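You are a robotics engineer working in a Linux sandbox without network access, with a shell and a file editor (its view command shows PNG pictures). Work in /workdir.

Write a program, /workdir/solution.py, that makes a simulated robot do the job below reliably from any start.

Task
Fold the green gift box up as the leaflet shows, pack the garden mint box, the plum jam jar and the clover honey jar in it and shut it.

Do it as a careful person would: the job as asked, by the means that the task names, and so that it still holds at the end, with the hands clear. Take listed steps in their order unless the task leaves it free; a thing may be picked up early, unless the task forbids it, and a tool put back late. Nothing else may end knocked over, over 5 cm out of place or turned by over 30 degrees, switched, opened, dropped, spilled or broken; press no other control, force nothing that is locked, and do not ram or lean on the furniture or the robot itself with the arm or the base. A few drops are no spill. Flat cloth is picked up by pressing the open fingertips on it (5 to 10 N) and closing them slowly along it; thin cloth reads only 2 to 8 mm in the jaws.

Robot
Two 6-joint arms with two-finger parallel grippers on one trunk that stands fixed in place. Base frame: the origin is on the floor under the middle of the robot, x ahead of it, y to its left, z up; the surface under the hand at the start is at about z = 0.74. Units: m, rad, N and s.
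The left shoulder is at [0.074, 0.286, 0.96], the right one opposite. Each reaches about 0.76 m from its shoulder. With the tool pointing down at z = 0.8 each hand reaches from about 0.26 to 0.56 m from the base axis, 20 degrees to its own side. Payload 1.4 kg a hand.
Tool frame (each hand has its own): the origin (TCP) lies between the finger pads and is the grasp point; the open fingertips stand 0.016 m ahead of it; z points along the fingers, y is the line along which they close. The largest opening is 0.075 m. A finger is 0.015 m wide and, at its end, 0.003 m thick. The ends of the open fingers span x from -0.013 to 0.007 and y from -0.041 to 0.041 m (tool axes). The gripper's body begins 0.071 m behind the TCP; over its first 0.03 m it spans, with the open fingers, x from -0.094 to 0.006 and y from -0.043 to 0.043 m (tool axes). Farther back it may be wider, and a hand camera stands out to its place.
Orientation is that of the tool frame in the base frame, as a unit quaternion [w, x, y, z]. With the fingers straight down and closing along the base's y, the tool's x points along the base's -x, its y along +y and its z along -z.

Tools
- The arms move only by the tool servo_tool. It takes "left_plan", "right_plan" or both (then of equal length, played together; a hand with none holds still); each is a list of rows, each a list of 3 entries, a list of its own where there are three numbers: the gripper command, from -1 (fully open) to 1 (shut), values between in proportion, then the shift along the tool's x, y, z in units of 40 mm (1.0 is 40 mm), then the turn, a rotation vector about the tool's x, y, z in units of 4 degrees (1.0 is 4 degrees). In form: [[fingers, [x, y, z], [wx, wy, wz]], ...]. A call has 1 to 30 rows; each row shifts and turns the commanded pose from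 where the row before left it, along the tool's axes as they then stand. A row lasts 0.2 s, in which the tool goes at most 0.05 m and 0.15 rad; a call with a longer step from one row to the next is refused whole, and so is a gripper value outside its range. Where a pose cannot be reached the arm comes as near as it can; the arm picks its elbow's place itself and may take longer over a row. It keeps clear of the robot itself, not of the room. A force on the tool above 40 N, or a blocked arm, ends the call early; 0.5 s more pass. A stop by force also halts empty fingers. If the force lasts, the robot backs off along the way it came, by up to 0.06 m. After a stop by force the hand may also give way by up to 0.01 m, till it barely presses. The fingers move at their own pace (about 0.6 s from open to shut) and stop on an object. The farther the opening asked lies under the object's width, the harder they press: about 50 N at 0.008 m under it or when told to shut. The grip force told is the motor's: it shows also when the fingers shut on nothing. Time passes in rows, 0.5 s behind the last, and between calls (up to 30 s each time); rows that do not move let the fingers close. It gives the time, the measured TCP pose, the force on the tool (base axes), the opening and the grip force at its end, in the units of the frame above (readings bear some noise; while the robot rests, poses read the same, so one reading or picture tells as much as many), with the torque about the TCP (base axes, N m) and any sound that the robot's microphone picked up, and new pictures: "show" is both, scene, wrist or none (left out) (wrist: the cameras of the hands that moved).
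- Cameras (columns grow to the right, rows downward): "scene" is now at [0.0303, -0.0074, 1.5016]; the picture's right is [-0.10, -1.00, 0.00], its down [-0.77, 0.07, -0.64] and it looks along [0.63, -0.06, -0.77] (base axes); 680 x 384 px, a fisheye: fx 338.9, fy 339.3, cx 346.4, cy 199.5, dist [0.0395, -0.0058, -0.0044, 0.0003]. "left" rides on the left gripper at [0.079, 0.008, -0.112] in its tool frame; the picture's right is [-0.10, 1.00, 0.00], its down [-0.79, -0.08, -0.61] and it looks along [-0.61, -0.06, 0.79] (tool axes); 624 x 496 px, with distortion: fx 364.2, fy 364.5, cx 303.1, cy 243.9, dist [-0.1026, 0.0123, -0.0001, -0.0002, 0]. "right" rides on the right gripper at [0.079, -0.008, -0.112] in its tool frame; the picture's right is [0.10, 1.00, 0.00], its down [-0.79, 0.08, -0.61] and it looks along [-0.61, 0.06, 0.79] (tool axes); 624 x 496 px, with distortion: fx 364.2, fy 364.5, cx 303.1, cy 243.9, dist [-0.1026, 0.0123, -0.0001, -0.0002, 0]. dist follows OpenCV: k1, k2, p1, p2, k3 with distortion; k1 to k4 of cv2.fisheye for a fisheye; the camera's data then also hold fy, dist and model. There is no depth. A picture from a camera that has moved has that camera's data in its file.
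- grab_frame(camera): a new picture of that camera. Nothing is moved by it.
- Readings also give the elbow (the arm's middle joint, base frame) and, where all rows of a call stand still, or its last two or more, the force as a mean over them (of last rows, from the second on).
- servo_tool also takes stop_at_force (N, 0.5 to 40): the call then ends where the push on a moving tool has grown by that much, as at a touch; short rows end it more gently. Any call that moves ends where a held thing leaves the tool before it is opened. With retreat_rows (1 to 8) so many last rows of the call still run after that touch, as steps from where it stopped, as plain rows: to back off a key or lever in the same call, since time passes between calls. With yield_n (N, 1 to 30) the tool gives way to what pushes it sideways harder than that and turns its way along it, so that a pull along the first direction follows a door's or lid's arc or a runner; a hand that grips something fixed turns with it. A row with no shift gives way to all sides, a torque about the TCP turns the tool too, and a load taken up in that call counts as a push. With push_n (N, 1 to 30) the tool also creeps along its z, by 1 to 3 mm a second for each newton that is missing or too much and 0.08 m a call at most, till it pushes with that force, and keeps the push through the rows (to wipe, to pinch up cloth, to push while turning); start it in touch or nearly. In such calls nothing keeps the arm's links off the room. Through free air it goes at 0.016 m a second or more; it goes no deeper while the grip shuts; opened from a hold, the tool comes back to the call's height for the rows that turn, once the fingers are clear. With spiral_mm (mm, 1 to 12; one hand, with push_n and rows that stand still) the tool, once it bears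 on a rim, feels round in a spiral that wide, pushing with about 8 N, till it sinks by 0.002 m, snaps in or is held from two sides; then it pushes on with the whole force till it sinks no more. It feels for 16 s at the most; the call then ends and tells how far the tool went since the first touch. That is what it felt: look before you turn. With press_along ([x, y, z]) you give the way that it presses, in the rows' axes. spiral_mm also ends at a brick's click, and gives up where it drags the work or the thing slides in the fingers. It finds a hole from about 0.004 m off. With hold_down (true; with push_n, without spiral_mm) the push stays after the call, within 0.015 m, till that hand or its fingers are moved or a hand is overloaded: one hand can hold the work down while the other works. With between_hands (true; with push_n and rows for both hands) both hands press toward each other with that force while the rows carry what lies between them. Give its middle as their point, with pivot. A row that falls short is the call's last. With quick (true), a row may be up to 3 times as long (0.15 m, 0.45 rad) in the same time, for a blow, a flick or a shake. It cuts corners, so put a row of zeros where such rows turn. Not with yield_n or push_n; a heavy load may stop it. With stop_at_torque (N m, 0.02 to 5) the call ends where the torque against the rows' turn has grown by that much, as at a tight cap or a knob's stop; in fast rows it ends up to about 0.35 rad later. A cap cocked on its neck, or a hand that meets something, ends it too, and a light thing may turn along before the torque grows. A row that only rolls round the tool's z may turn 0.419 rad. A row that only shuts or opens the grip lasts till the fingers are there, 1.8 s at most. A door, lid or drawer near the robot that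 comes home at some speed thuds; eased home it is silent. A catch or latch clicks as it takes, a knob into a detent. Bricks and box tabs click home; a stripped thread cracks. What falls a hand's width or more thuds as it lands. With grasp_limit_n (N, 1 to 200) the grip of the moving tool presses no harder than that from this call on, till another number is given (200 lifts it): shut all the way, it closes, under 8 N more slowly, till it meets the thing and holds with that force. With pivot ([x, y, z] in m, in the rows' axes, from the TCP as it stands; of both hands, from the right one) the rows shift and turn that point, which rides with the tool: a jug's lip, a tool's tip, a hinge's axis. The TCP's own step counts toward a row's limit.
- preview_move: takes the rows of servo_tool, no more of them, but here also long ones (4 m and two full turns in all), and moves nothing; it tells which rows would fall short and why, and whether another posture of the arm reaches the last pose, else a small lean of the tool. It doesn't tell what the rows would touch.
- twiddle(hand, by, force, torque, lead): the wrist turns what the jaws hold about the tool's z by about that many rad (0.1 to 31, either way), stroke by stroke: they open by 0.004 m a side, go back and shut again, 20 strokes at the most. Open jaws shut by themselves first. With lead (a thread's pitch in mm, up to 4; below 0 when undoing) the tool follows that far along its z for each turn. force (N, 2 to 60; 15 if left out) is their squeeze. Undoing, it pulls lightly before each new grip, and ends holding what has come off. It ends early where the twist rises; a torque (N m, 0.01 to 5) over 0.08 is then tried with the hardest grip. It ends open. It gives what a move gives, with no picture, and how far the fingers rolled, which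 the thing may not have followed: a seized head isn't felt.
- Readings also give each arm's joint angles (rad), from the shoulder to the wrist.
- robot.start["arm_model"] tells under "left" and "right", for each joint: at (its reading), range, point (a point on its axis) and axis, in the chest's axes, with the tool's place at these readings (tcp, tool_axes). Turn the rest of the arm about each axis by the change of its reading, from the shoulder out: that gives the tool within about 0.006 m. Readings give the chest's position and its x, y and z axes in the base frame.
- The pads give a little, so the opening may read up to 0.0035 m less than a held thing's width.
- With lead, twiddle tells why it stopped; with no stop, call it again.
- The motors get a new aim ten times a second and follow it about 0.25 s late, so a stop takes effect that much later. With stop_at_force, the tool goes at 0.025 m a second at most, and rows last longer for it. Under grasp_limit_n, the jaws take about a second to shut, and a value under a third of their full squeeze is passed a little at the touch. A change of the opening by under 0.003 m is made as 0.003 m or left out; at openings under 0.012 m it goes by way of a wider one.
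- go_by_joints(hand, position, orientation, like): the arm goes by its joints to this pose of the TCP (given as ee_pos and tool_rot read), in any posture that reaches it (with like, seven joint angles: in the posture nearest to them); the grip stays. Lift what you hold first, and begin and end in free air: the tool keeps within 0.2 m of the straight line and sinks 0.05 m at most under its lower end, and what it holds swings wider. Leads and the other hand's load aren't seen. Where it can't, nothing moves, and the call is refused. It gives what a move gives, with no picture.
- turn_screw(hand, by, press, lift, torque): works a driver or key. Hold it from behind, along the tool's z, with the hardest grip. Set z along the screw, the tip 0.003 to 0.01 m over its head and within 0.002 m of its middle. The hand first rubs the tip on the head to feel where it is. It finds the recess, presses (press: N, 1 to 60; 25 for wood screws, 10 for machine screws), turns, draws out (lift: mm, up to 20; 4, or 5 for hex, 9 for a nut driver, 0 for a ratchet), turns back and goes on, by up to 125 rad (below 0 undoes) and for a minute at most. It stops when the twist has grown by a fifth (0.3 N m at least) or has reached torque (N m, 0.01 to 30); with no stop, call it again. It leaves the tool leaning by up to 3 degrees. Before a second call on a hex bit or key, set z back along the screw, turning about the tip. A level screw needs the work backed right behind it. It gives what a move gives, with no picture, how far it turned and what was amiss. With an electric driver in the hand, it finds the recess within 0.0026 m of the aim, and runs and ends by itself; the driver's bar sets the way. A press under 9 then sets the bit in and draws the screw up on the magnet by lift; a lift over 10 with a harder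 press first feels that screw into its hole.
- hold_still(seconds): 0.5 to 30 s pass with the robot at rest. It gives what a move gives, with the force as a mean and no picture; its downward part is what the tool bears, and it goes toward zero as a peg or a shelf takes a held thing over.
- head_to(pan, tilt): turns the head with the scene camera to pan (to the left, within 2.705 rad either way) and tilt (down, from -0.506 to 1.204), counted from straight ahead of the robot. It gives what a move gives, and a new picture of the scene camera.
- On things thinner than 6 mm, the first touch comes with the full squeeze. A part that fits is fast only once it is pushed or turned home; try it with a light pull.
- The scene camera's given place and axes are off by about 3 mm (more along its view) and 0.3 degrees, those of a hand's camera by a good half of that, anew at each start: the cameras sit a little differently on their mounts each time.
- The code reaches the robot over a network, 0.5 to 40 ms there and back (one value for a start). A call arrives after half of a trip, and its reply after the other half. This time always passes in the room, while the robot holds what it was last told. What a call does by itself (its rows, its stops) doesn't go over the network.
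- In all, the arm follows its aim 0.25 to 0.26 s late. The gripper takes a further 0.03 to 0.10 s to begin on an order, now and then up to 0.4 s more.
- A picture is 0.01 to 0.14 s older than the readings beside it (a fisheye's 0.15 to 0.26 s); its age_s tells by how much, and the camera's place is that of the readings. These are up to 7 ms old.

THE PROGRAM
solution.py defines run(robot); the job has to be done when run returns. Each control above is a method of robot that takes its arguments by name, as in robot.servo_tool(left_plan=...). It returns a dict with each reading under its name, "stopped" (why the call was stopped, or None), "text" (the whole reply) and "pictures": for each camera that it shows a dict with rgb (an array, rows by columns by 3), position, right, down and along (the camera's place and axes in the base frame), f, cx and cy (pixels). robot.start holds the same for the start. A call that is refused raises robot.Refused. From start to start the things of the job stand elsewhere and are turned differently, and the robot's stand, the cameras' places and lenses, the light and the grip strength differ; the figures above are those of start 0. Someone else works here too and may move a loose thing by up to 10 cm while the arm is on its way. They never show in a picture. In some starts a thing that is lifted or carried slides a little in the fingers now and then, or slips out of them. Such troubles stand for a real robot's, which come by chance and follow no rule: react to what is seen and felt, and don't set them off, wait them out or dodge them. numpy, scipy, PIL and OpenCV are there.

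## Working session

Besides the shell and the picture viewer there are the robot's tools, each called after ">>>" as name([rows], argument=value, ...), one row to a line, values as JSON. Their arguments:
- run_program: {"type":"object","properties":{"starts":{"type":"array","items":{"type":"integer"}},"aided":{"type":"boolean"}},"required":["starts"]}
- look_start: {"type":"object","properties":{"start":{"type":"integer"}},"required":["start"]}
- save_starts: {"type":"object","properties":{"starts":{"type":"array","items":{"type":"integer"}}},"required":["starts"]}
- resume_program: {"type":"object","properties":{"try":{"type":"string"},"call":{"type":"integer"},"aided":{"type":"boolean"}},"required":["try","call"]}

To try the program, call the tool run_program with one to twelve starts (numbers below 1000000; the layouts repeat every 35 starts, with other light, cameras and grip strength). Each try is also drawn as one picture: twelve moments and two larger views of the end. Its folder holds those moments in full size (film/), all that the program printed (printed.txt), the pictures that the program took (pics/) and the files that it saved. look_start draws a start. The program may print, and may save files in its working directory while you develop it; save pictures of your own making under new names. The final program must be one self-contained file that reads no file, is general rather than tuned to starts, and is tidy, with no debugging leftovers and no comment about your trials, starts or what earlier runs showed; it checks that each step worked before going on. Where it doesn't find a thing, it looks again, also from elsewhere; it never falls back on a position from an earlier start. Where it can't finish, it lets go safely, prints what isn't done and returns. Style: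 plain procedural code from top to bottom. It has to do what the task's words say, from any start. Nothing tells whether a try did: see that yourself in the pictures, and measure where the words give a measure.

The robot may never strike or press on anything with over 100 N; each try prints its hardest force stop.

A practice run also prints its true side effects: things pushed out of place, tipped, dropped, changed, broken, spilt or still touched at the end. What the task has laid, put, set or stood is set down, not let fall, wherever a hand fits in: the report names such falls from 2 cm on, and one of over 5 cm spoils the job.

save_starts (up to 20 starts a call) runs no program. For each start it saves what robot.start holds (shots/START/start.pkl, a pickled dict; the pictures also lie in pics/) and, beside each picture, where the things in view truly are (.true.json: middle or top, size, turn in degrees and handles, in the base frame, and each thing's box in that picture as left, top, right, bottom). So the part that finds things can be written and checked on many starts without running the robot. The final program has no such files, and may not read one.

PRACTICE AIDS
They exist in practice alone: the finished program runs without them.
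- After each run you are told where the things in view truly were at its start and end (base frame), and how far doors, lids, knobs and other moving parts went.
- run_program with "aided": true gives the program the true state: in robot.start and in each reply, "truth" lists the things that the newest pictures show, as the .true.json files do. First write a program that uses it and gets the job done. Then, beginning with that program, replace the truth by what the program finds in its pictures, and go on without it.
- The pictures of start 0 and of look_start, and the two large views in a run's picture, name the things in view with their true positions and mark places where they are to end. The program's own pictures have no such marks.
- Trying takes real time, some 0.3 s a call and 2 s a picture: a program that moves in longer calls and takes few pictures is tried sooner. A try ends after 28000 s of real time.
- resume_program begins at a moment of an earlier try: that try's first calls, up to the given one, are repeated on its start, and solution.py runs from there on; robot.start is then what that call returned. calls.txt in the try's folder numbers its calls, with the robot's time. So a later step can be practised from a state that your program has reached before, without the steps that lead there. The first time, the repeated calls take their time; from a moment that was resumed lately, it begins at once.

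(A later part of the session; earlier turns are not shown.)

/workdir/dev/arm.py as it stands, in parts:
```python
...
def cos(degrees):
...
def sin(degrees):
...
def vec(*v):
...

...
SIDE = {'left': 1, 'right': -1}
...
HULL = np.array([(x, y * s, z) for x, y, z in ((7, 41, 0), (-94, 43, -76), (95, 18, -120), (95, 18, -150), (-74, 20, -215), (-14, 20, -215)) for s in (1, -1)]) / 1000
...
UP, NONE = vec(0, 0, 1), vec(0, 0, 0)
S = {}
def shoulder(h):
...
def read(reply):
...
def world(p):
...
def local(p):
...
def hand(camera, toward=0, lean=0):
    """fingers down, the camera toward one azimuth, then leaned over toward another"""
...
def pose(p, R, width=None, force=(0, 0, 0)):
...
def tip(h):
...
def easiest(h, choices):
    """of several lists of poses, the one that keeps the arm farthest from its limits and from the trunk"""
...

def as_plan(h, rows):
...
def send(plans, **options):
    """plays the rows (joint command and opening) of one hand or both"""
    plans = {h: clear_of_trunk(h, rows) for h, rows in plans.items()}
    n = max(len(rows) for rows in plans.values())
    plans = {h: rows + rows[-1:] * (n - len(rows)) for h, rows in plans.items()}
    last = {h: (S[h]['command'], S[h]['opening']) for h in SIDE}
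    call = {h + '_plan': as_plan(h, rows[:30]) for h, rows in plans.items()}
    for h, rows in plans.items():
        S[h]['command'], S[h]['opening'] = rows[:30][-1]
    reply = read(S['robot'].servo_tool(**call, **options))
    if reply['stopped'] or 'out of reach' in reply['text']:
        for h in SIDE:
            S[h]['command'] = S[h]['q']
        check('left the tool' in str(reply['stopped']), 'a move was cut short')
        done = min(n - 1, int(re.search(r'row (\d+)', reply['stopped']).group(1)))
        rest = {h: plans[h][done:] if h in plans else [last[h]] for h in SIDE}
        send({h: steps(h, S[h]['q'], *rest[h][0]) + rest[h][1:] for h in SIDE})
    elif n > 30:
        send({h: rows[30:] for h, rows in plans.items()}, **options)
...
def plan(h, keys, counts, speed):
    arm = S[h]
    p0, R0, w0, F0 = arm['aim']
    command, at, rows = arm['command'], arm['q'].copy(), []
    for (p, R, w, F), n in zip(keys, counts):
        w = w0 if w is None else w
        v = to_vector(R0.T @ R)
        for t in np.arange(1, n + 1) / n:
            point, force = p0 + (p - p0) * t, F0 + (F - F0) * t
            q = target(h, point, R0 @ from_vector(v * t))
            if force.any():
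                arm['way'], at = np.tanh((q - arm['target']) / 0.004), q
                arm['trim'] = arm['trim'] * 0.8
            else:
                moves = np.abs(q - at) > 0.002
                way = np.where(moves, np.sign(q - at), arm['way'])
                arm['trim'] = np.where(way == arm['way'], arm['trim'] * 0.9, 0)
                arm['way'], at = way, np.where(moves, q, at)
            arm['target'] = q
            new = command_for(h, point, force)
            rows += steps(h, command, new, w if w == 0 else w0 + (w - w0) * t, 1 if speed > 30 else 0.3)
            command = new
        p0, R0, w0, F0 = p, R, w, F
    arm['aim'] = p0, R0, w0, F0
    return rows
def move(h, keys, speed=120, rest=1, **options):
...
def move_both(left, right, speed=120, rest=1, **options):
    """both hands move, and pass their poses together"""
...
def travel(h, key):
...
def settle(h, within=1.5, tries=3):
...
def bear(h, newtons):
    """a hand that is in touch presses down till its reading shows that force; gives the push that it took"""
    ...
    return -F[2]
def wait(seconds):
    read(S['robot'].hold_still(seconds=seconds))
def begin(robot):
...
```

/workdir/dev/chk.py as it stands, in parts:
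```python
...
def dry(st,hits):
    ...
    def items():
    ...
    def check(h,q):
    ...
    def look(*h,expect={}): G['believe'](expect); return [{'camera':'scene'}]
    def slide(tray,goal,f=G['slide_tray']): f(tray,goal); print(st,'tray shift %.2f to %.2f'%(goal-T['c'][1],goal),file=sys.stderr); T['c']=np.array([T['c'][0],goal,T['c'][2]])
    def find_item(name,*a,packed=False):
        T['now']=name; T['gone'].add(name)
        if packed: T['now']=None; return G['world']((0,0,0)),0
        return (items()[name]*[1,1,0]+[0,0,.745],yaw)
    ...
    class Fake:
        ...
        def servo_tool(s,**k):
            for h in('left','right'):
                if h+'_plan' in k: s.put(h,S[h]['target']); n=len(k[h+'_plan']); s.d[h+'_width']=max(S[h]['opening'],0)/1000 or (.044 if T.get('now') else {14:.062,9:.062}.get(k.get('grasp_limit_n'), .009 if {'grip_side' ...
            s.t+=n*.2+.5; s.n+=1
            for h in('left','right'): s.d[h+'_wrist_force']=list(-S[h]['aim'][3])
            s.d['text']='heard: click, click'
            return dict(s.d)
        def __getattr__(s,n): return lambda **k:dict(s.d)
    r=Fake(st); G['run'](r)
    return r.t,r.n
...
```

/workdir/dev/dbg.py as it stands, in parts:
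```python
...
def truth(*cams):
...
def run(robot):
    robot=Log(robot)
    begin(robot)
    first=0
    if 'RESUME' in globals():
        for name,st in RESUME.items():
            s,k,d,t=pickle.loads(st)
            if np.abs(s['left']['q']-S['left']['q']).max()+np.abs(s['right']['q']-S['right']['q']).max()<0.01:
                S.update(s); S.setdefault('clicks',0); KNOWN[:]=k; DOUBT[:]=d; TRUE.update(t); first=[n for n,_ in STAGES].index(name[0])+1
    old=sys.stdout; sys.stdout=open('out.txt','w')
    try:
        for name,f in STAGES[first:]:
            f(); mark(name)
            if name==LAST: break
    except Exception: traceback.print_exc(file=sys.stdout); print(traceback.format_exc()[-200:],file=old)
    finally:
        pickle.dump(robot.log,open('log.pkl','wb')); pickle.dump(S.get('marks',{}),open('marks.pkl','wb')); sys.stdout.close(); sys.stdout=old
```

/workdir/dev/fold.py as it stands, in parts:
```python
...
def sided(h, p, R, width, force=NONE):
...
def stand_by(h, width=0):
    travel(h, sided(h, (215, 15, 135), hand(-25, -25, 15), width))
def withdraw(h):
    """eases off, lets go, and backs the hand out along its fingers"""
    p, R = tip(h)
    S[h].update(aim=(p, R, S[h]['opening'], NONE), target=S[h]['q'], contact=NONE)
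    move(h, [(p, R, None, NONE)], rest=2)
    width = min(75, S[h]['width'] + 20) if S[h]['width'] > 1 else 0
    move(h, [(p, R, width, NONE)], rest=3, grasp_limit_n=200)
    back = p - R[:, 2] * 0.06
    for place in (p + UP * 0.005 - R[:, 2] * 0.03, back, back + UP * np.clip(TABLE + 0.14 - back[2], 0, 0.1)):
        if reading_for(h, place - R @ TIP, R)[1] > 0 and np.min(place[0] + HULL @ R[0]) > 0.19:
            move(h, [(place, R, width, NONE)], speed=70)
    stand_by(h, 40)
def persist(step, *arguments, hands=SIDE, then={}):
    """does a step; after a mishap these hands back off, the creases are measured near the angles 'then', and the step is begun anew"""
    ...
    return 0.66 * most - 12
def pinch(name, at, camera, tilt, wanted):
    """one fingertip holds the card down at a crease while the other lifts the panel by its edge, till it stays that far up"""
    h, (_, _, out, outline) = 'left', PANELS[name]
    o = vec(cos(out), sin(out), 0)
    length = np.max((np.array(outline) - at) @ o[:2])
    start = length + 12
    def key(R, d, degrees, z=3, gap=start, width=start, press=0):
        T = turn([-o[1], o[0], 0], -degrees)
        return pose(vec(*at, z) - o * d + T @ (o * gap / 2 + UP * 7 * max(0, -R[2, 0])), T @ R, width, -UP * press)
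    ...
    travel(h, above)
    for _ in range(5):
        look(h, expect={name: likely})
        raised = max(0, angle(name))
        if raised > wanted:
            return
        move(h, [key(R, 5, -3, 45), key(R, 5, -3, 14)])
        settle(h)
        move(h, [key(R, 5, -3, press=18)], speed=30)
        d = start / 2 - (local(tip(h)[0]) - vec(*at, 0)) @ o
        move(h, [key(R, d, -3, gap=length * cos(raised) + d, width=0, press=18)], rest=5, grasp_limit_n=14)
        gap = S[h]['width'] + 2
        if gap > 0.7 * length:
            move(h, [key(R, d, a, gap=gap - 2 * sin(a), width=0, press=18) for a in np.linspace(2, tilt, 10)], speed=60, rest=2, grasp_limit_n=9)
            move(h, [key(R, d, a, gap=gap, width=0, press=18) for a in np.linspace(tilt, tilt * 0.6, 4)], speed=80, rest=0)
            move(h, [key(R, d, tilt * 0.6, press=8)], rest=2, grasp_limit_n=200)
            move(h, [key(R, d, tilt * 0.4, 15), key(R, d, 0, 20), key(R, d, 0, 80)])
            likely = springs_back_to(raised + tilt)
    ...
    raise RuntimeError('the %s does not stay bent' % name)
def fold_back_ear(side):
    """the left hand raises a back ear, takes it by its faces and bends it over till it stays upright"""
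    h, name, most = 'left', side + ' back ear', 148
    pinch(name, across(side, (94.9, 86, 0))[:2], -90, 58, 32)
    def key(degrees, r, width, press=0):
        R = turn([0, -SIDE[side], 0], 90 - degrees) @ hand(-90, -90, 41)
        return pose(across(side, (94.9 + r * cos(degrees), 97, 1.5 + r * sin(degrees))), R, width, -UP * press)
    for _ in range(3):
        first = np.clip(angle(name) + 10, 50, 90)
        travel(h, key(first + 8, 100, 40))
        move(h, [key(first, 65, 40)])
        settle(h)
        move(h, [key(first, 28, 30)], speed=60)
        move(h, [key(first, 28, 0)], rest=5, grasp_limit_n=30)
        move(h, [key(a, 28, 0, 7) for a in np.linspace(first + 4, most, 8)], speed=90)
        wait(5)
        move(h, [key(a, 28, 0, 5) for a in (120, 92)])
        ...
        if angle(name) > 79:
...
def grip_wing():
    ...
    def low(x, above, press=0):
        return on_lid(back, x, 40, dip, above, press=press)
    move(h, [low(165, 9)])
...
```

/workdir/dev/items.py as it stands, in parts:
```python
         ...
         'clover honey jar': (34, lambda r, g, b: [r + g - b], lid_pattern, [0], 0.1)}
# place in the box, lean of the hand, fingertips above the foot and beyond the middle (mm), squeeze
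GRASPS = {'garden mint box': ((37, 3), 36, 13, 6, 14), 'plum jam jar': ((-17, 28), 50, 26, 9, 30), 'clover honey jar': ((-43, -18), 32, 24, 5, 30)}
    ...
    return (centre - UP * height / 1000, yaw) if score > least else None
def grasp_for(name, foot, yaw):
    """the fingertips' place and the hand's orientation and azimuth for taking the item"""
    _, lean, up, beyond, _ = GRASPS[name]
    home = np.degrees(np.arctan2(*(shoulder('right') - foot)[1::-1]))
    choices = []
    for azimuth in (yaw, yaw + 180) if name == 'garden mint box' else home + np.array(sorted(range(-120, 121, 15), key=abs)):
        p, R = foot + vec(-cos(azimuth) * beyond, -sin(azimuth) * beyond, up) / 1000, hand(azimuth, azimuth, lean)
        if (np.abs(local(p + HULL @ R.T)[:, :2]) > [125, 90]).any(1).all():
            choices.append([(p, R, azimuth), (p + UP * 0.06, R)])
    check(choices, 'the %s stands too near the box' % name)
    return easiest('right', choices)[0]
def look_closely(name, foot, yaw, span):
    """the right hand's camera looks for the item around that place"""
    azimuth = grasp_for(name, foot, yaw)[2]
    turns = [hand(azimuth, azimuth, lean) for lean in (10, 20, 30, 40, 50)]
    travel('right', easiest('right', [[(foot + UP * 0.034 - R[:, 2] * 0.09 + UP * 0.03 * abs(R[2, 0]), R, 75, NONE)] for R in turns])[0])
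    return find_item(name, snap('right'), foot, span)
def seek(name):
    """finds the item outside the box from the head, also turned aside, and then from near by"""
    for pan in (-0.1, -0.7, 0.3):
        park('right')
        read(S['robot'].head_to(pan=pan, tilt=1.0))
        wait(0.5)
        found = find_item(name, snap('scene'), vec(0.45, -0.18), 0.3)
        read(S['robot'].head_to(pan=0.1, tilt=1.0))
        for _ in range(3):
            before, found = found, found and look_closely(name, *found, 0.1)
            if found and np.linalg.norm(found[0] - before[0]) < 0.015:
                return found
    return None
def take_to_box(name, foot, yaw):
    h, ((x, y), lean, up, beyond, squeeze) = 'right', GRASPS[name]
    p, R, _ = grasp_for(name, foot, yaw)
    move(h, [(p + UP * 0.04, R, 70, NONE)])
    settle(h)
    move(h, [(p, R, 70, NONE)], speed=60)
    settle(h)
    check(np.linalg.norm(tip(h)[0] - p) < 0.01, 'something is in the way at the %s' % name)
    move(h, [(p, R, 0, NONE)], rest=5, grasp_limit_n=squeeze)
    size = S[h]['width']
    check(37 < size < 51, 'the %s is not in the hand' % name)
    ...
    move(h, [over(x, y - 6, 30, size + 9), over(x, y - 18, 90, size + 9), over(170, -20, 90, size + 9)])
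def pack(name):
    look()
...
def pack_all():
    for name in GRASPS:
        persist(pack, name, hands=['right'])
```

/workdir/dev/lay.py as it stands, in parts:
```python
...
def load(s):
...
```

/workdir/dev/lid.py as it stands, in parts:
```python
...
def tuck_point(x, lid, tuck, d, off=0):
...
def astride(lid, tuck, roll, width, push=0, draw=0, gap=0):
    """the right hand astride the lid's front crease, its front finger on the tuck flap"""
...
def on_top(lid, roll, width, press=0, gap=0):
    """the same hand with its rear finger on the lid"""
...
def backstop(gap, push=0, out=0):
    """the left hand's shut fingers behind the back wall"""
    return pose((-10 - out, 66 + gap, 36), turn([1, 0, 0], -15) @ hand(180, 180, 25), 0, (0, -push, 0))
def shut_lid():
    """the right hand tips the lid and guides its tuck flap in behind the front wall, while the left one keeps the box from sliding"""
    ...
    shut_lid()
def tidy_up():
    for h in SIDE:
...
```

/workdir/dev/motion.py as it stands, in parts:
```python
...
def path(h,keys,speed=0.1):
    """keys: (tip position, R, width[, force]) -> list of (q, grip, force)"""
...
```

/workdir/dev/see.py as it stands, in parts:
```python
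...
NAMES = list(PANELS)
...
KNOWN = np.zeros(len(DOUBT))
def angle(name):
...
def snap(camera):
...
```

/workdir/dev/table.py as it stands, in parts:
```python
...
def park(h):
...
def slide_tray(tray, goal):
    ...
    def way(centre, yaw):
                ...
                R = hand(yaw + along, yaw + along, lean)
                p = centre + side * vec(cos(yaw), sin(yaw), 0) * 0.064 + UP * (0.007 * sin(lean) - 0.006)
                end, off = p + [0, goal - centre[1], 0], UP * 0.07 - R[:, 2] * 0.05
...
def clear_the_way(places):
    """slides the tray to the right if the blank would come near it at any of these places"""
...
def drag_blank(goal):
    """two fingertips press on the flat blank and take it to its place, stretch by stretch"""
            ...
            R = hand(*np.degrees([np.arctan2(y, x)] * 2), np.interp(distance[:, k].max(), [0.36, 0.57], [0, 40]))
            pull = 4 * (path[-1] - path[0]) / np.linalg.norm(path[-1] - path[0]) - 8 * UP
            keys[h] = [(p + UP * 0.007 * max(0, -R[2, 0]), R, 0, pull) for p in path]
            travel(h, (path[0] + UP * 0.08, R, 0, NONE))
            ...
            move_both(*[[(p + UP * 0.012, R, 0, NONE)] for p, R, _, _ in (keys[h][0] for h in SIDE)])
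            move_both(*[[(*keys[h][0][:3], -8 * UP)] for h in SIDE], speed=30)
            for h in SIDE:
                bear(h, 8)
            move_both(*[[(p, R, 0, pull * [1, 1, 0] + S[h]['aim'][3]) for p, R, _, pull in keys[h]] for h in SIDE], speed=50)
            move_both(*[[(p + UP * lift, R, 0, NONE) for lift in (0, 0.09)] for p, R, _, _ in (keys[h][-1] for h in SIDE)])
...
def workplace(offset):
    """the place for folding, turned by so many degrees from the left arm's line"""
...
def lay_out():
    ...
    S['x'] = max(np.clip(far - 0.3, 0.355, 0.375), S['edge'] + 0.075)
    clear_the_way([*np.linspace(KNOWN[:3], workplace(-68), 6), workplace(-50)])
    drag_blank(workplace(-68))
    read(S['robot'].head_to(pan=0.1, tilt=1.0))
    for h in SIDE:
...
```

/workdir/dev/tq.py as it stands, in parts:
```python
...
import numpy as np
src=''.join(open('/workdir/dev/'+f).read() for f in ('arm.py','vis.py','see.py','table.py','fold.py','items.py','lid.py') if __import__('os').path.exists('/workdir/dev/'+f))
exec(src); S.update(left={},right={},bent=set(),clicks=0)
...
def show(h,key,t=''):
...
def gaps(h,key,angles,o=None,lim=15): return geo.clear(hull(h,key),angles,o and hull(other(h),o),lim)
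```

```bash
cd /workdir/dev && mkdir -p old/v5 && cp arm.py vis.py see.py table.py fold.py items.py lid.py dbg.py old/v5/ && python3 - <<'E'
import re
def sub(f,a,b,n=1):
    s=open(f).read(); assert s.count(a)>=1,(f,a); open(f,'w').write(s.replace(a,b) if n==0 else s.replace(a,b,n))
# arm: keep the settled command when the target does not move; commit the command only after the call
sub('arm.py',"""            else:
                moves = np.abs(q - at) > 0.002""","""            elif np.abs(q - arm['target']).max() > 1e-4:
                moves = np.abs(q - at) > 0.002""")
sub('arm.py',"""    call = {h + '_plan': as_plan(h, rows[:30]) for h, rows in plans.items()}
    for h, rows in plans.items():
        S[h]['command'], S[h]['opening'] = rows[:30][-1]
    reply = read(S['robot'].servo_tool(**call, **options))
""","""    reply = read(S['robot'].servo_tool(**{h + '_plan': as_plan(h, rows[:30]) for h, rows in plans.items()}, **options))
    for h, rows in plans.items():
        S[h]['command'], S[h]['opening'] = rows[:30][-1]
""")
sub('arm.py',"def wait(seconds):","""def ease_off(h):
    \"\"\"the hand stays where it is and stops pushing\"\"\"
    S[h].update(aim=(*tip(h), S[h]['opening'], NONE), target=S[h]['q'], way=np.zeros(6), trim=np.zeros(6), contact=NONE)
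    move(h, [S[h]['aim']], rest=2)
    return S[h]['aim'][:2]
def wait(seconds):""")
sub('fold.py',"""    p, R = tip(h)
    S[h].update(aim=(p, R, S[h]['opening'], NONE), target=S[h]['q'], contact=NONE)
    move(h, [(p, R, None, NONE)], rest=2)
    width""","""    p, R = ease_off(h)
    width""")
sub('fold.py',"""            move(h, [(place, R, width, NONE)], speed=70)
    stand_by(h, 40)
""","""            move(h, [(place, R, width, NONE)], speed=70)
""")
sub('fold.py',"""                withdraw(h)
            look(""","""                withdraw(h)
                if S['bent']:
                    stand_by(h, 40)
                else:
                    park(h)
            look(""")
# pinch
sub('fold.py',"""        move(h, [key(R, 5, -3, press=18)], speed=30)
        d = start""","""        move(h, [key(R, 5, -3, press=4)], speed=30)
        press = bear(h, 21)
        d = start""")
s=open('fold.py').read(); a=s.index('def pinch'); b=s.index('def fold_back_ear(')
s=s[:a]+s[a:b].replace('press=18','press=press').replace('press=8','press=press / 2')+s[b:]; open('fold.py','w').write(s)
# drag
sub('table.py',"""            move_both(*[[(*keys[h][0][:3], -8 * UP)] for h in SIDE], speed=30)
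            for h in SIDE:
                bear(h, 8)
""","""            move_both(*[[(*keys[h][0][:3], -press * UP) for press in (4, 10)] for h in SIDE], speed=30)
            for h in SIDE:
                if S[h]['force'][2] < 10:
                    bear(h, 10)
""")
sub('table.py'," - 8 * UP\n","\n")
sub('table.py',"pull * [1, 1, 0] + S[h]","pull + S[h]")
sub('table.py',"""    clear_the_way([*np.linspace(KNOWN[:3], workplace(-68), 6), workplace(-50)])
    drag_blank(workplace(-68))
""","""    persist(clear_the_way, [*np.linspace(KNOWN[:3], workplace(-68), 6), workplace(-50)], hands=['right'])
    persist(drag_blank, workplace(-68))
""")
sub('table.py',"* 0.064 + UP","* 0.067 + UP")
sub('table.py',"R, 26, ","R, 34, ",0)
sub('table.py',"R, 22, ","R, 24, ",0)
s=open('items.py').read()
a=s.index('# place in the box'); b=s.index('def find_item')
s=s[:a]+"""# place in the box, leans of the hand, fingertips above the foot and beyond the middle, nudge toward the back wall (mm), squeeze
GRASPS = {'garden mint box': ((39, 3), (36, 24), 13, 6, 0, 14),
          'plum jam jar': ((-17, 22), (50,), 24, 7, 18, 30),
          'clover honey jar': ((-44, -17), (32,), 22, 5, 0, 30)}
"""+s[b:]
a=s.index('def grasp_for'); b=s.index('def pack(name)')
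s=s[:a]+'''def grasp_for(name, foot, yaw):
    """the fingertips' place and the hand's orientation, azimuth and lean for taking the item"""
    _, leans, up, beyond, _, _ = GRASPS[name]
    home = np.degrees(np.arctan2(*(shoulder('right') - foot)[1::-1]))
    choices = []
    for lean in leans:
        for azimuth in (yaw, yaw + 180) if name == 'garden mint box' else home + np.array(sorted(range(-120, 121, 15), key=abs)):
            p, R = foot + vec(-cos(azimuth) * beyond, -sin(azimuth) * beyond, up) / 1000, hand(azimuth, azimuth, lean)
            hull = local(p + HULL @ R.T)
            if (np.abs(hull[:, :2]) > [125, 90]).any(1).all() and (np.abs(hull[:, :2] - [115, 55]) > 40).any(1).all():
                choices.append([(p, R, azimuth, lean), (p + UP * 0.06, R)])
    check(choices, 'the %s stands too near the box' % name)
    return easiest('right', choices)[0]
def look_closely(name, foot, yaw, span):
    """the right hand's camera looks for the item around that place"""
    azimuth = grasp_for(name, foot, yaw)[2]
    turns = [hand(azimuth, azimuth, lean) for lean in (10, 20, 30, 40, 50)]
    travel('right', easiest('right', [[(foot + UP * 0.034 - R[:, 2] * 0.09 + UP * 0.03 * abs(R[2, 0]), R, 75, NONE)] for R in turns])[0])
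    return find_item(name, snap('right'), foot, span)
def seek(name):
    """finds the item outside the box from the head, also turned aside, and then from near by"""
    for pan in (-0.1, -0.7, 0.3):
        park('right')
        read(S['robot'].head_to(pan=pan, tilt=1.0))
        wait(0.5)
        found = find_item(name, snap('scene'), vec(0.45, -0.18), 0.3)
        read(S['robot'].head_to(pan=0.1, tilt=1.0))
        for _ in range(3):
            before, found = found, found and look_closely(name, *found, 0.1)
            if found and np.linalg.norm(found[0] - before[0]) < 0.017:
                return (found[0] + before[0]) / 2, found[1]
    return None
def set_down(p, R, nudge=NONE):
    """lowers the held item till it stands; tells whether the fingertips came down to that place"""
    h = 'right'
    move(h, [(p + UP * 0.047, R, 0, NONE)], speed=90)
    settle(h)
    move(h, [(p + UP * 0.014, R, 0, NONE), (p + UP * 0.011 + nudge, R, 0, NONE), (p + nudge, R, 0, -3 * UP)], speed=40, rest=2)
    if S[h]['force'][2] < 3:
        bear(h, 6)
    return tip(h)[0][2] - p[2] < 0.017
def release_item():
    h = 'right'
    p, R = ease_off(h)
    move(h, [(p, R, S[h]['width'] + 9, NONE)], rest=2, grasp_limit_n=200)
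    move(h, [(p + UP * height - R[:, 2] * [back, back, 0], R, None, NONE) for height, back in ((0.028, 0.008), (0.088, 0.025))])
def take_to_box(name, foot, yaw):
    """picks the item up and stands it in the box; after a mishap an item that is still held is put back"""
    h, ((x, y), _, _, beyond, nudge, squeeze) = 'right', GRASPS[name]
    p, R, _, lean = grasp_for(name, foot, yaw)
    move(h, [(p + UP * 0.04, R, 70, NONE)])
    settle(h)
    move(h, [(p, R, 70, NONE)], speed=60)
    settle(h)
    check(np.linalg.norm(tip(h)[0] - p) < 0.012, 'something is in the way at the %s' % name)
    move(h, [(p, R, 0, NONE)], rest=5, grasp_limit_n=squeeze)
    check(35 < S[h]['width'] < 53, 'the %s is not in the hand' % name)
    p, y = tip(h)[0], min(y + beyond, 50 - 92 * cos(lean) + 66 * sin(lean))
    def over(x, y, height):
        return pose((x, y, (p[2] - foot[2]) * 1000 + 2 + height), hand(-90, -90, lean), 0)
    try:
        for keys in ([(p + UP * 0.055, R, 0, NONE)], [over(155, -15, 85), over(x, y - 4, 85)]):
            move(h, keys, speed=110)
            check(S[h]['width'] > 30, 'the %s has slipped out' % name)
        stands = any(set_down(*over(x, y + shift, 0)[:2], world((0, nudge, 0)) - world(NONE)) for shift in (0, -10, 10))
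        check(stands, 'the %s finds no room in the box' % name)
    except RuntimeError:
        if S[h]['width'] > 30:
            here, turned = ease_off(h)
            move(h, [(vec(*here[:2], p[2] + 0.09), turned, 0, NONE), (p + UP * 0.09, R, 0, NONE)])
            set_down(p, R)
            release_item()
        raise
    release_item()
    move(h, [over(170, -20, 90)[:2] + (None, NONE)])
'''+s[b:]
open('items.py','w').write(s)
sub('chk.py',"    r=Fake(st); G['run'](r)","""    if 'pack' in args:
        def jump():
            S['bent']={'back'}; K[:3]=.4,.12,np.radians(-82); G['believe']({n:90 for n in G['NAMES'][1:] if n not in('lid','tuck','left wing','right wing')})
            for h in('left','right'): G['stand_by'](h)
            hits.update(keep); [hits.pop(k) for k in list(hits) if k not in keep]
        import copy; keep=copy.deepcopy(hits); G['drag_blank']=lambda g:0
        G['STAGES']=[G['STAGES'][0],('j',jump),('pack',G['pack_all'])]
    r=Fake(st); G['run'](r)
    if 'Error' in open('out.txt').read() or 'Trying' in open('out.txt').read(): print(st,[l for l in open('out.txt').read().split('\\n') if 'Error' in l or 'Trying' in l][-1:])""")
E
./mk tidy && time python3 chk.py all f pack 2>&1 | grep -v "tray shift" | cut -c1-260
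```

```text
g>", line 768, in persist
  File "<string>", line 1254, in pack
  File "<string>", line 1230, in take_to_box
  File "<string>", line 105, in check
RuntimeError: the garden mint box is not in the hand

0 ['RuntimeError: the garden mint box is not in the hand']
g>", line 768, in persist
  File "<string>", line 1254, in pack
  File "<string>", line 1230, in take_to_box
  File "<string>", line 105, in check
RuntimeError: the garden mint box is not in the hand

1 ['RuntimeError: the garden mint box is not in the hand']
g>", line 768, in persist
  File "<string>", line 1254, in pack
  File "<string>", line 1230, in take_to_box
  File "<string>", line 105, in check
RuntimeError: the garden mint box is not in the hand

2 ['RuntimeError: the garden mint box is not in the hand']
g>", line 768, in persist
  File "<string>", line 1254, in pack
  File "<string>", line 1230, in take_to_box
  File "<string>", line 105, in check
RuntimeError: the garden mint box is not in the hand

3 ['RuntimeError: the garden mint box is not in the hand']
g>", line 768, in persist
  File "<string>", line 1254, in pack
  File "<string>", line 1230, in take_to_box
  File "<string>", line 105, in check
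RuntimeError: the garden mint box is not in the hand

4 ['RuntimeError: the garden mint box is not in the hand']
g>", line 768, in persist
  File "<string>", line 1254, in pack
  File "<string>", line 1230, in take_to_box
  File "<string>", line 105, in check
RuntimeError: the garden mint box is not in the hand

5 ['RuntimeError: the garden mint box is not in the hand']
g>", line 768, in persist
  File "<string>", line 1254, in pack
  File "<string>", line 1230, in take_to_box
  File "<string>", line 105, in check
RuntimeError: the garden mint box is not in the hand

6 ['RuntimeError: the garden mint box is not in the hand']
g>", line 768, in persist
  File "<string>", line 1254, in pack
  File "<string>", line 1230, in take_to_box
  File "<string>", line 105, in check
RuntimeError: the garden mint box is not in the hand

7 ['RuntimeError: the garden mint box is not in the hand']
g>", line 768, in persist
  File "<string>", line 1254, in pack
  File "<string>", line 1230, in take_to_box
  File "<string>", line 105, in check
RuntimeError: the garden mint box is not in the hand

8 ['RuntimeError: the garden mint box is not in the hand']
g>", line 768, in persist
  File "<string>", line 1254, in pack
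  File "<string>", line 1230, in take_to_box
  File "<string>", line 105, in check
RuntimeError: the garden mint box is not in the hand

9 ['RuntimeError: the garden mint box is not in the hand']
g>", line 768, in persist
  File "<string>", line 1254, in pack
  File "<string>", line 1230, in take_to_box
  File "<string>", line 105, in check
RuntimeError: the garden mint box is not in the hand

10 ['RuntimeError: the garden mint box is not in the hand']
g>", line 768, in persist
  File "<string>", line 1254, in pack
  File "<string>", line 1230, in take_to_box
  File "<string>", line 105, in check
RuntimeError: the garden mint box is not in the hand

11 ['RuntimeError: the garden mint box is not in the hand']
g>", line 768, in persist
  File "<string>", line 1254, in pack
  File "<string>", line 1230, in take_to_box
  File "<string>", line 105, in check
RuntimeError: the garden mint box is not in the hand

12 ['RuntimeError: the garden mint box is not in the hand']
g>", line 768, in persist
  File "<string>", line 1254, in pack
  File "<string>", line 1230, in take_to_box
  File "<string>", line 105, in check
RuntimeError: the garden mint box is not in the hand

13 ['RuntimeError: the garden mint box is not in the hand']
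g>", line 768, in persist
  File "<string>", line 1254, in pack
  File "<string>", line 1230, in take_to_box
  File "<string>", line 105, in check
RuntimeError: the garden mint box is not in the hand

14 ['RuntimeError: the garden mint box is not in the hand']
g>", line 768, in persist
  File "<string>", line 1254, in pack
  File "<string>", line 1230, in take_to_box
  File "<string>", line 105, in check
RuntimeError: the garden mint box is not in the hand

15 ['RuntimeError: the garden mint box is not in the hand']
g>", line 768, in persist
  File "<string>", line 1254, in pack
  File "<string>", line 1230, in take_to_box
  File "<string>", line 105, in check
RuntimeError: the garden mint box is not in the hand

16 ['RuntimeError: the garden mint box is not in the hand']
g>", line 768, in persist
  File "<string>", line 1254, in pack
  File "<string>", line 1230, in take_to_box
  File "<string>", line 105, in check
RuntimeError: the garden mint box is not in the hand

17 ['RuntimeError: the garden mint box is not in the hand']
g>", line 768, in persist
  File "<string>", line 1254, in pack
  File "<string>", line 1230, in take_to_box
  File "<string>", line 105, in check
RuntimeError: the garden mint box is not in the hand

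18 ['RuntimeError: the garden mint box is not in the hand']
g>", line 768, in persist
  File "<string>", line 1254, in pack
  File "<string>", line 1230, in take_to_box
  File "<string>", line 105, in check
RuntimeError: the garden mint box is not in the hand

19 ['RuntimeError: the garden mint box is not in the hand']
g>", line 768, in persist
  File "<string>", line 1254, in pack
  File "<string>", line 1230, in take_to_box
  File "<string>", line 105, in check
RuntimeError: the garden mint box is not in the hand

20 ['RuntimeError: the garden mint box is not in the hand']
g>", line 768, in persist
  File "<string>", line 1254, in pack
  File "<string>", line 1230, in take_to_box
  File "<string>", line 105, in check
RuntimeError: the garden mint box is not in the hand

21 ['RuntimeError: the garden mint box is not in the hand']
g>", line 768, in persist
  File "<string>", line 1254, in pack
  File "<string>", line 1230, in take_to_box
  File "<string>", line 105, in check
RuntimeError: the garden mint box is not in the hand

22 ['RuntimeError: the garden mint box is not in the hand']
g>", line 768, in persist
  File "<string>", line 1254, in pack
  File "<string>", line 1230, in take_to_box
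  File "<string>", line 105, in check
RuntimeError: the garden mint box is not in the hand

23 ['RuntimeError: the garden mint box is not in the hand']
g>", line 768, in persist
  File "<string>", line 1254, in pack
  File "<string>", line 1230, in take_to_box
  File "<string>", line 105, in check
RuntimeError: the garden mint box is not in the hand

24 ['RuntimeError: the garden mint box is not in the hand']
g>", line 768, in persist
  File "<string>", line 1254, in pack
  File "<string>", line 1230, in take_to_box
  File "<string>", line 105, in check
RuntimeError: the garden mint box is not in the hand

25 ['RuntimeError: the garden mint box is not in the hand']
g>", line 768, in persist
  File "<string>", line 1254, in pack
  File "<string>", line 1230, in take_to_box
  File "<string>", line 105, in check
RuntimeError: the garden mint box is not in the hand

26 ['RuntimeError: the garden mint box is not in the hand']
g>", line 768, in persist
  File "<string>", line 1254, in pack
  File "<string>", line 1230, in take_to_box
  File "<string>", line 105, in check
RuntimeError: the garden mint box is not in the hand

27 ['RuntimeError: the garden mint box is not in the hand']
g>", line 768, in persist
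  File "<string>", line 1254, in pack
  File "<string>", line 1230, in take_to_box
  File "<string>", line 105, in check
RuntimeError: the garden mint box is not in the hand

28 ['RuntimeError: the garden mint box is not in the hand']
g>", line 768, in persist
  File "<string>", line 1254, in pack
  File "<string>", line 1230, in take_to_box
  File "<string>", line 105, in check
RuntimeError: the garden mint box is not in the hand

29 ['RuntimeError: the garden mint box is not in the hand']
g>", line 768, in persist
  File "<string>", line 1254, in pack
  File "<string>", line 1230, in take_to_box
  File "<string>", line 105, in check
RuntimeError: the garden mint box is not in the hand

30 ['RuntimeError: the garden mint box is not in the hand']
g>", line 768, in persist
  File "<string>", line 1254, in pack
  File "<string>", line 1230, in take_to_box
  File "<string>", line 105, in check
RuntimeError: the garden mint box is not in the hand

31 ['RuntimeError: the garden mint box is not in the hand']
g>", line 768, in persist
  File "<string>", line 1254, in pack
  File "<string>", line 1230, in take_to_box
  File "<string>", line 105, in check
RuntimeError: the garden mint box is not in the hand

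32 ['RuntimeError: the garden mint box is not in the hand']
g>", line 768, in persist
  File "<string>", line 1254, in pack
  File "<string>", line 1230, in take_to_box
  File "<string>", line 105, in check
RuntimeError: the garden mint box is not in the hand

33 ['RuntimeError: the garden mint box is not in the hand']
g>", line 768, in persist
  File "<string>", line 1254, in pack
  File "<string>", line 1230, in take_to_box
  File "<string>", line 105, in check
RuntimeError: the garden mint box is not in the hand

34 ['RuntimeError: the garden mint box is not in the hand']
take_to_box:6<pack:5 r.f+/clove 5@1, r.cam/BODY 131@1, r.f-/clove 5@15
take_to_box:9<pack:5 r.f+/clove 5@1, r.cam/BODY 131@1, r.f-/clove 5@15
look_closely:4<seek:9 r.cam/BODY 137@1, r.cam/right wing 3@17, r.q4 0@24, r.far 29@24
take_to_box:4<pack:5 r.cam/BODY 131@1, r.cam/right wing 0@17
ease_off:3<withdraw:2 r.cam/BODY 131@1
withdraw:4<pack_all:2 r.cam/BODY 131@1
stand_by:1<pack_all:2 r.f+/clove 0@1, r.cam/BODY 154@1, r.f-/clove 8@22
withdraw:8<pack_all:2 r.cam/right wing 0@17, r.far 29@30
real	1m54.322s
user	1m53.669s
sys	0m0.159s
```

```bash
cd /workdir/dev && sed -i "s|s.d\[h+'_width'\]=max(S\[h\]\['opening'\],0)/1000 or|S[h]['opening']=round((1-k[h+'_plan'][-1][0])*37.5,3); s.d[h+'_width']=max(S[h]['opening'],0)/1000 or|" chk.py && sed -i "s|; print(traceback.format_exc()\[-200:\],file=old)|; print(traceback.format_exc().split('\\\\n')[-2][:150],file=old)|" dbg.py && ./mk tidy && python3 chk.py 1 15 17 22 24 30 f pack 2>&1 | cut -c1-220 | tail -30; python3 - <<'E'
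import sys; sys.path.insert(0,'/workdir/dev')
from lay import load
for st in (1,17,24,15):
    th=load(st); print(st,{k[:6]:(v['centre'][:2],v['yaw']) for k,v in th.items() if any(w in k for w in('tray','mint','jar')) or k=='green gift box'})
E
```

```text
15 tray shift -0.15 to -0.27
22 tray shift -0.18 to -0.26
24 tray shift -0.02 to -0.22
30 tray shift -0.10 to -0.24
look_closely:4<seek:9 r.cam/BODY 137@1, r.cam/right wing 3@17, r.q4 0@24, r.far 29@24
take_to_box:4<pack:5 r.cam/BODY 131@1, r.cam/right wing 7@17
take_to_box:6<pack:5 r.cam/BODY 131@1, r.f+/clove 5@1, r.f-/clove 5@15
take_to_box:9<pack:5 r.f+/clove 5@1, r.cam/BODY 131@1, r.f-/clove 5@15
take_to_box:16<pack:5 r.cam/BODY 131@1
set_down:5<<genexpr>:0 r.motor/tuck 7@1, hands 7@15
ease_off:3<release_item:2 r.motor/tuck 7@15, hands 20@1
release_item:3<take_to_box:27 r.motor/tuck 7@15, hands 20@1
set_down:3<<genexpr>:0 hands 16@1
release_item:4<take_to_box:27 hands 13@15
1 {'green ': ([0.317, 0.13], -52.0), 'garden': ([0.27, -0.373], 156.0), 'plum j': ([0.336, -0.221], 156.0), 'clover': ([0.303, -0.297], 156.0), 'preser': ([0.302, -0.298], 156.0)}
17 {'green ': ([0.36, 0.221], -83.0), 'garden': ([0.593, -0.155], -49.0), 'plum j': ([0.466, -0.263], -50.0), 'clover': ([0.529, -0.209], -49.0)}
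24 {'green ': ([0.354, 0.13], -102.0), 'garden': ([0.553, -0.182], -82.0), 'plum j': ([0.389, -0.204], -82.0), 'clover': ([0.471, -0.193], -82.0)}
15 {'green ': ([0.328, 0.26], -89.0), 'garden': ([0.312, -0.044], 11.0), 'plum j': ([0.343, -0.207], 11.0), 'clover': ([0.328, -0.125], 11.0), 'preser': ([0.327, -0.123], 11.0)}
```

```bash
cd /workdir/dev && cat geo.py | head -50 && python3 - <<'E'
exec(open('/workdir/dev/tq.py').read())
KNOWN[:3]=.4,.12,np.radians(-82)
ang={n:90 for n in NAMES[1:] if n not in('lid','tuck','left wing','right wing')}
L=sided('left',(215,15,135),hand(-25,-25,15),0)
for lean in (24,28,32,36):
    y=min(9,50-92*cos(lean)+66*sin(lean)); k=pose((39,y,15),hand(-90,-90,lean),45); show('right',k,'%d y%.0f'%(lean,y)); print(gaps('right',k,ang,L,25))
E
```

```text
# offline clearance checks and drawings
import numpy as np, cv2
from scipy.spatial import cKDTree
exec(''.join(open('/workdir/dev/'+f).read() for f in ('arm.py','vis.py','see.py')))
def boxpts(x0,x1,y0,y1,z0,z1,s=8):
    g=np.stack(np.meshgrid(*[np.linspace(a,b,int(abs(b-a)/s)+2) for a,b in((x0,x1),(y0,y1),(z0,z1))]),-1).reshape(-1,3); return g
import functools
def gripper(w): return gripper_(int(round(max(w,0)/4)*4))
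@functools.cache
def gripper_(w):
    P={}
    for k,s in(('f+',1),('f-',-1)):
        L=[]
        for z in np.r_[np.arange(16,-20,-2.),np.arange(-20,-61,-4)]:
            xl=np.interp(-z,[-16,0,22,37,50],[-4,-18,-40,-60,-92]); th=3+(16-z)*.34
            for x in np.linspace(xl,7,int((7-xl)/3)+2):
                t=th*np.interp(x,[xl,max(xl+.1,-10)],[0.4,1]) if xl<-12 else th
                L+=[(x,s*(w/2+u),z) for u in(0,t/2,t)]
        P[k]=np.array(L)
    P['plate']=np.vstack([boxpts(-94,7,-43,43,-80,-60),boxpts(-80,0,-w/2-27,w/2+27,-68,-58,12)])
    a=np.linspace(0,6.28,20); P['wrist']=np.array([(-44+30*np.cos(t),30*np.sin(t),z) for t in a for z in np.arange(-80,-200,-10)])
    P['cam']=np.vstack([boxpts(70,95,-18,18,-135,-100),np.linspace((0,0,-160),(80,0,-125),12)])
    for k in P: P[k]=P[k]-[0,0,16]
    return P
def place(p,R,w,h=None):
    G={k:v@R.T+np.array(p,float) for k,v in gripper(w).items()}
    if h:
        pw,Rw,_,_=pose(p,R); q,m=reading_for(h,pw-Rw@TIP,Rw); J,A,_=frames(h,q); J=local(J)
        L=[]
        A=A@box_frame()[1]
        for a,b,r in((J[3],J[4],33),(J[2],J[3],33),(J[4]-A[4]*35,J[4]-A[4]*100,33)):
            d=(b-a)/np.linalg.norm(b-a); u=np.cross(d,[.3,.5,.8]);u/=np.linalg.norm(u); v=np.cross(d,u)
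            L+=[a+(b-a)*t+r*(np.cos(f)*u+np.sin(f)*v) for t in np.linspace(0,1,14) for f in np.linspace(0,6,10)]
        G['arm']=np.array(L[:280]); G['motor']=np.array(L[280:])
    return G
def margin(h,p,R):
    pw,Rw,_,_=pose(p,R); q,m=reading_for(h,pw-Rw@TIP,Rw); return round(float(m),2),q.round(2)
def panel_dist(P,angles):
    out={}
    for n,(R,t) in folded(angles).items():
        Q=(P-t)@R; poly=np.array(PANELS[n][3],float); a=poly;b=np.roll(poly,-1,0); d=b-a
        s=np.clip(((Q[:,None,:2]-a)*d).sum(2)/(d*d).sum(1),0,1); e=np.linalg.norm(Q[:,None,:2]-a-s[...,None]*d,axis=2).min(1)
        cr=d[:,0]*(Q[:,None,1]-a[:,1])-d[:,1]*(Q[:,None,0]-a[:,0]); ins=(cr>=0).all(1)|(cr<=0).all(1)
        out[n]=np.hypot(np.where(ins,0,e),np.maximum(np.abs(Q[:,2]-1.5)-1.5,0)).min()
    return out
def clear(G,angles,other=None,lim=12):
    s=[]
    for k,P in G.items():
        if P[:,2].min()<lim and k[0]!='f': s.append('%s/table %.0f'%(k,P[:,2].min()))
        s+=['%s/%s %.0f'%(k,n,d) for n,d in panel_dist(P,angles).items() if d<lim]
24 y-7 m 0.96 [51. 54. 75. 33. 16. 40.] hull x 249 tip [398.  80. 755.]
f+/base 9, f+/front 19, f+/lid 8, f-/base 9, f-/front 19, f-/lid 8, f-/right front ear 11, f-/right back ear 23, f-/right outer 13, f-/right top 7, f-/right inner 6, f-/right wing 18, plate/front 22, plate/lid 10, plate/right front ear 22, plate/right outer 20, plate/right top 17, plate/right inner 18, plate/right wing 11, motor/tuck 5
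28 y-0 m 1.05 [51. 52. 79. 28. 19. 40.] hull x 250 tip [405.  81. 755.]
f+/base 9, f+/front 21, f+/lid 8, f-/base 9, f-/front 21, f-/lid 8, f-/right front ear 10, f-/right back ear 22, f-/right outer 12, f-/right top 6, f-/right inner 6, f-/right wing 18, plate/front 21, plate/lid 10, plate/right front ear 20, plate/right outer 18, plate/right top 15, plate/right inner 16, plate/right wing 12, motor/tuck 12
32 y7 m 1.15 [52. 51. 82. 22. 22. 39.] hull x 251 tip [412.  82. 755.]
f+/base 8, f+/front 22, f+/lid 9, f-/base 8, f-/front 22, f-/lid 9, f-/right front ear 9, f-/right back ear 19, f-/right outer 11, f-/right top 5, f-/right inner 4, f-/right wing 18, plate/front 22, plate/lid 11, plate/right front ear 18, plate/right outer 16, plate/right top 12, plate/right inner 13, plate/right wing 12, motor/tuck 19
36 y9 m 1.11 [53. 50. 87. 16. 24. 39.] hull x 248 tip [414.  83. 755.]
f+/base 8, f+/front 18, f+/lid 14, f-/base 8, f-/front 18, f-/lid 14, f-/right front ear 8, f-/right back ear 19, f-/right outer 10, f-/right top 4, f-/right inner 3, f-/right wing 21, plate/front 18, plate/lid 17, plate/right front ear 15, plate/right outer 14, plate/right top 9, plate/right inner 11, plate/right wing 18
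```

```bash
cd /workdir/dev && python3 - <<'E'
def sub(f,a,b,n=1):
    s=open(f).read(); assert s.count(a)>=1,(f,a); open(f,'w').write(s.replace(a,b) if n==0 else s.replace(a,b,n))
sub('items.py',"((39, 3), (36, 24)","((37, 3), (36, 24)")
sub('items.py',"""    for name in GRASPS:
        persist(pack, name, hands=['right'])
""","""    park('left')
    for name in GRASPS:
        persist(pack, name, hands=['right'])
    stand_by('left')
""")
s=open('lid.py').read(); a=s.index('def shut_lid'); b=s.index('def tidy_up')
s=s[:a]+'''def guide_tuck_in():
    """the right hand tips the lid and guides its tuck flap in behind the front wall, while the left one keeps the box from sliding"""
    h, lid, tuck = 'right', angle('lid'), angle('tuck')
    travel(h, pose(tuck_point(130, lid, tuck, 32, 50), hand(0, 0, 55), 44))
    look(h)
    move(h, [astride(lid, tuck, 0, 44, gap=22), astride(lid, tuck, 0, 44, gap=8)])
    settle(h)
    move(h, [astride(lid, tuck, 0, 44), astride(max(lid, 27), max(tuck, 54), 4, 44, 1), astride(max(lid, 38), max(tuck, 62), 8, 44, 2)], speed=50)
    settle(h, 2.5, 2)
    travel('left', pose((-190, 50, 90), hand(180, 180, 30), 0))
    look('left', expect={'lid': 33, 'tuck': 70})
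    move('left', [backstop(14, out=150), backstop(14, out=40), backstop(8)])
    settle('left')
    move('left', [backstop(0)], speed=40)
    for lid, tuck, roll, width, push, draw, back in ((45, 75, 15, 46, 3.5, 0, 2), (50, 95, 25, 44, 6, 1, 4), (54, 112, 30, 42, 6.5, 3, 5),
                                                     (61, 117, 30, 40, 6, 5, 5.5), (71, 111, 28, 46, 4.5, 6, 4.5)):
        move_both([backstop(0, back)], [astride(lid, tuck, roll, width, push, draw)], speed=50)
        settle(h, 2.5, 2)
        truth() #DEV
    move_both([backstop(0, 1)], [on_top(76, 14, 54, 7)], speed=40, grasp_limit_n=200)
    move_both([backstop(0)], [on_top(83, 4, 72, 8)], speed=40)
    truth() #DEV
    move('left', [backstop(12), backstop(14, out=150), pose((-190, 50, 110), hand(180, 180, 30), 0)])
def shut_lid():
    h = 'right'
    if angle('lid') < 75:
        guide_tuck_in()
    else:
        travel(h, on_top(angle('lid'), 0, 75, 0, 90))
        look(h)
        move(h, [on_top(angle('lid'), 0, 75, 0, 8)])
    move(h, [on_top(91, 0, 75, 12)], speed=30)
    bear(h, 15)
    wait(8)
    move(h, [on_top(90, 0, 75, 0, 5), on_top(90, 0, 75, 0, 90)])
    stand_by(h, 40)
    look(*SIDE, expect={'lid': 90, 'tuck': 88})
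    check(angle('lid') > 86 and angle('tuck') > 78, 'the lid is not shut')
def close_lid():
    persist(fold_tuck, hands=['right'], then={'lid': 14, 'tuck': 40})
    persist(shut_lid, then={'lid': 66, 'tuck': 80})
'''+s[b:]
open('lid.py','w').write(s)
open('main.py','w').write('''
# ---------------------------------------------------------------- the job
STEPS = (('laying the blank out', lay_out), ('bending the flaps', bend_flaps), ('folding the back ears', fold_back_ears),
         ('raising the front wall', fold_front), ('folding the front ears', fold_front_ears),
         ('raising the back wall and locking the right wall', fold_right_side), ('locking the left wall', fold_left_side),
         ('packing the gifts', pack_all), ('folding the wings', fold_wings), ('shutting the lid', close_lid), ('tidying up', tidy_up))
def run(robot):
    begin(robot)
    for done, (_, step) in enumerate(STEPS):
        try:
            step()
        except (RuntimeError, robot.Refused) as trouble:
            print('Stopped, as %s. Not done: %s.' % (trouble, ', '.join(words for words, _ in STEPS[done:])))
            for h in SIDE:
                try:
                    withdraw(h)
                except (RuntimeError, robot.Refused) as trouble:
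                    print('The %s hand could not back off fully, as %s.' % (h, trouble))
            return
    print('The box is folded, packed and shut.')
''')
E
./mk tidy && python3 chk.py 5 f 2>&1 | cut -c1-200 | tail -40
```

```text
5 tray shift -0.05 to -0.28
5 tray shift 0.05 to -0.23
5 sim time, calls [724. 369.]
fold_back_ear:14<fold_back_ears:2 l.plate/table 8@5, l.plate/base 7@5
pinch:25<raise_front:2 l.motor/left back ear 4@5
pinch:26<raise_front:2 l.motor/left back ear 6@5
raise_front:14<fold_front:1 hands 19@5
brace:3<raise_front:17 hands 19@5
grip_wing:12<raise_back:6 l.plate/table 3@5
roll_side:29<fold_side:1 l.plate/left wing 10@5
roll_side:32<fold_side:1 r.plate/right inner 10@5, l.plate/left inner 10@5
take_to_box:6<pack:5 r.f-/clove 5@5
take_to_box:9<pack:5 r.f-/clove 5@5
fold_wing:12<fold_wings:2 hands 13@5
guide_tuck_in:3<shut_lid:3 r.f-/tuck 8@5, r.f+/right wing 6@5, r.f-/lid 6@5
guide_tuck_in:7<shut_lid:3 r.plate/tuck 6@5
guide_tuck_in:13<shut_lid:3 l.plate/lid 10@5
guide_tuck_in:16<shut_lid:3 l.plate/lid 10@5, r.plate/tuck 0@5, r.wrist/tuck 5@5
guide_tuck_in:19<shut_lid:3 l.plate/lid 10@5, r.plate/tuck 0@5, r.wrist/tuck 4@5, r.plate/lid 8@5
guide_tuck_in:20<shut_lid:3 l.plate/lid 10@5, r.plate/lid 3@5, r.plate/tuck 0@5, r.wrist/tuck 0@5, r.plate/right wing 7@5
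shut_lid:8<close_lid:2 r.plate/lid 0@5, r.plate/tuck 0@5, r.plate/right wing 6@5, r.wrist/tuck 1@5
bear:8<shut_lid:9 r.plate/lid 0@5, r.plate/tuck 0@5, r.plate/right wing 6@5, r.wrist/tuck 1@5
shut_lid:11<close_lid:2 r.plate/lid 0@5, r.plate/tuck 0@5, r.plate/right wing 7@5, r.wrist/tuck 0@5
stand_by:1<shut_lid:12 r.f-/lid 5@5, r.f-/tuck 6@5, r.f+/tuck 7@5
```

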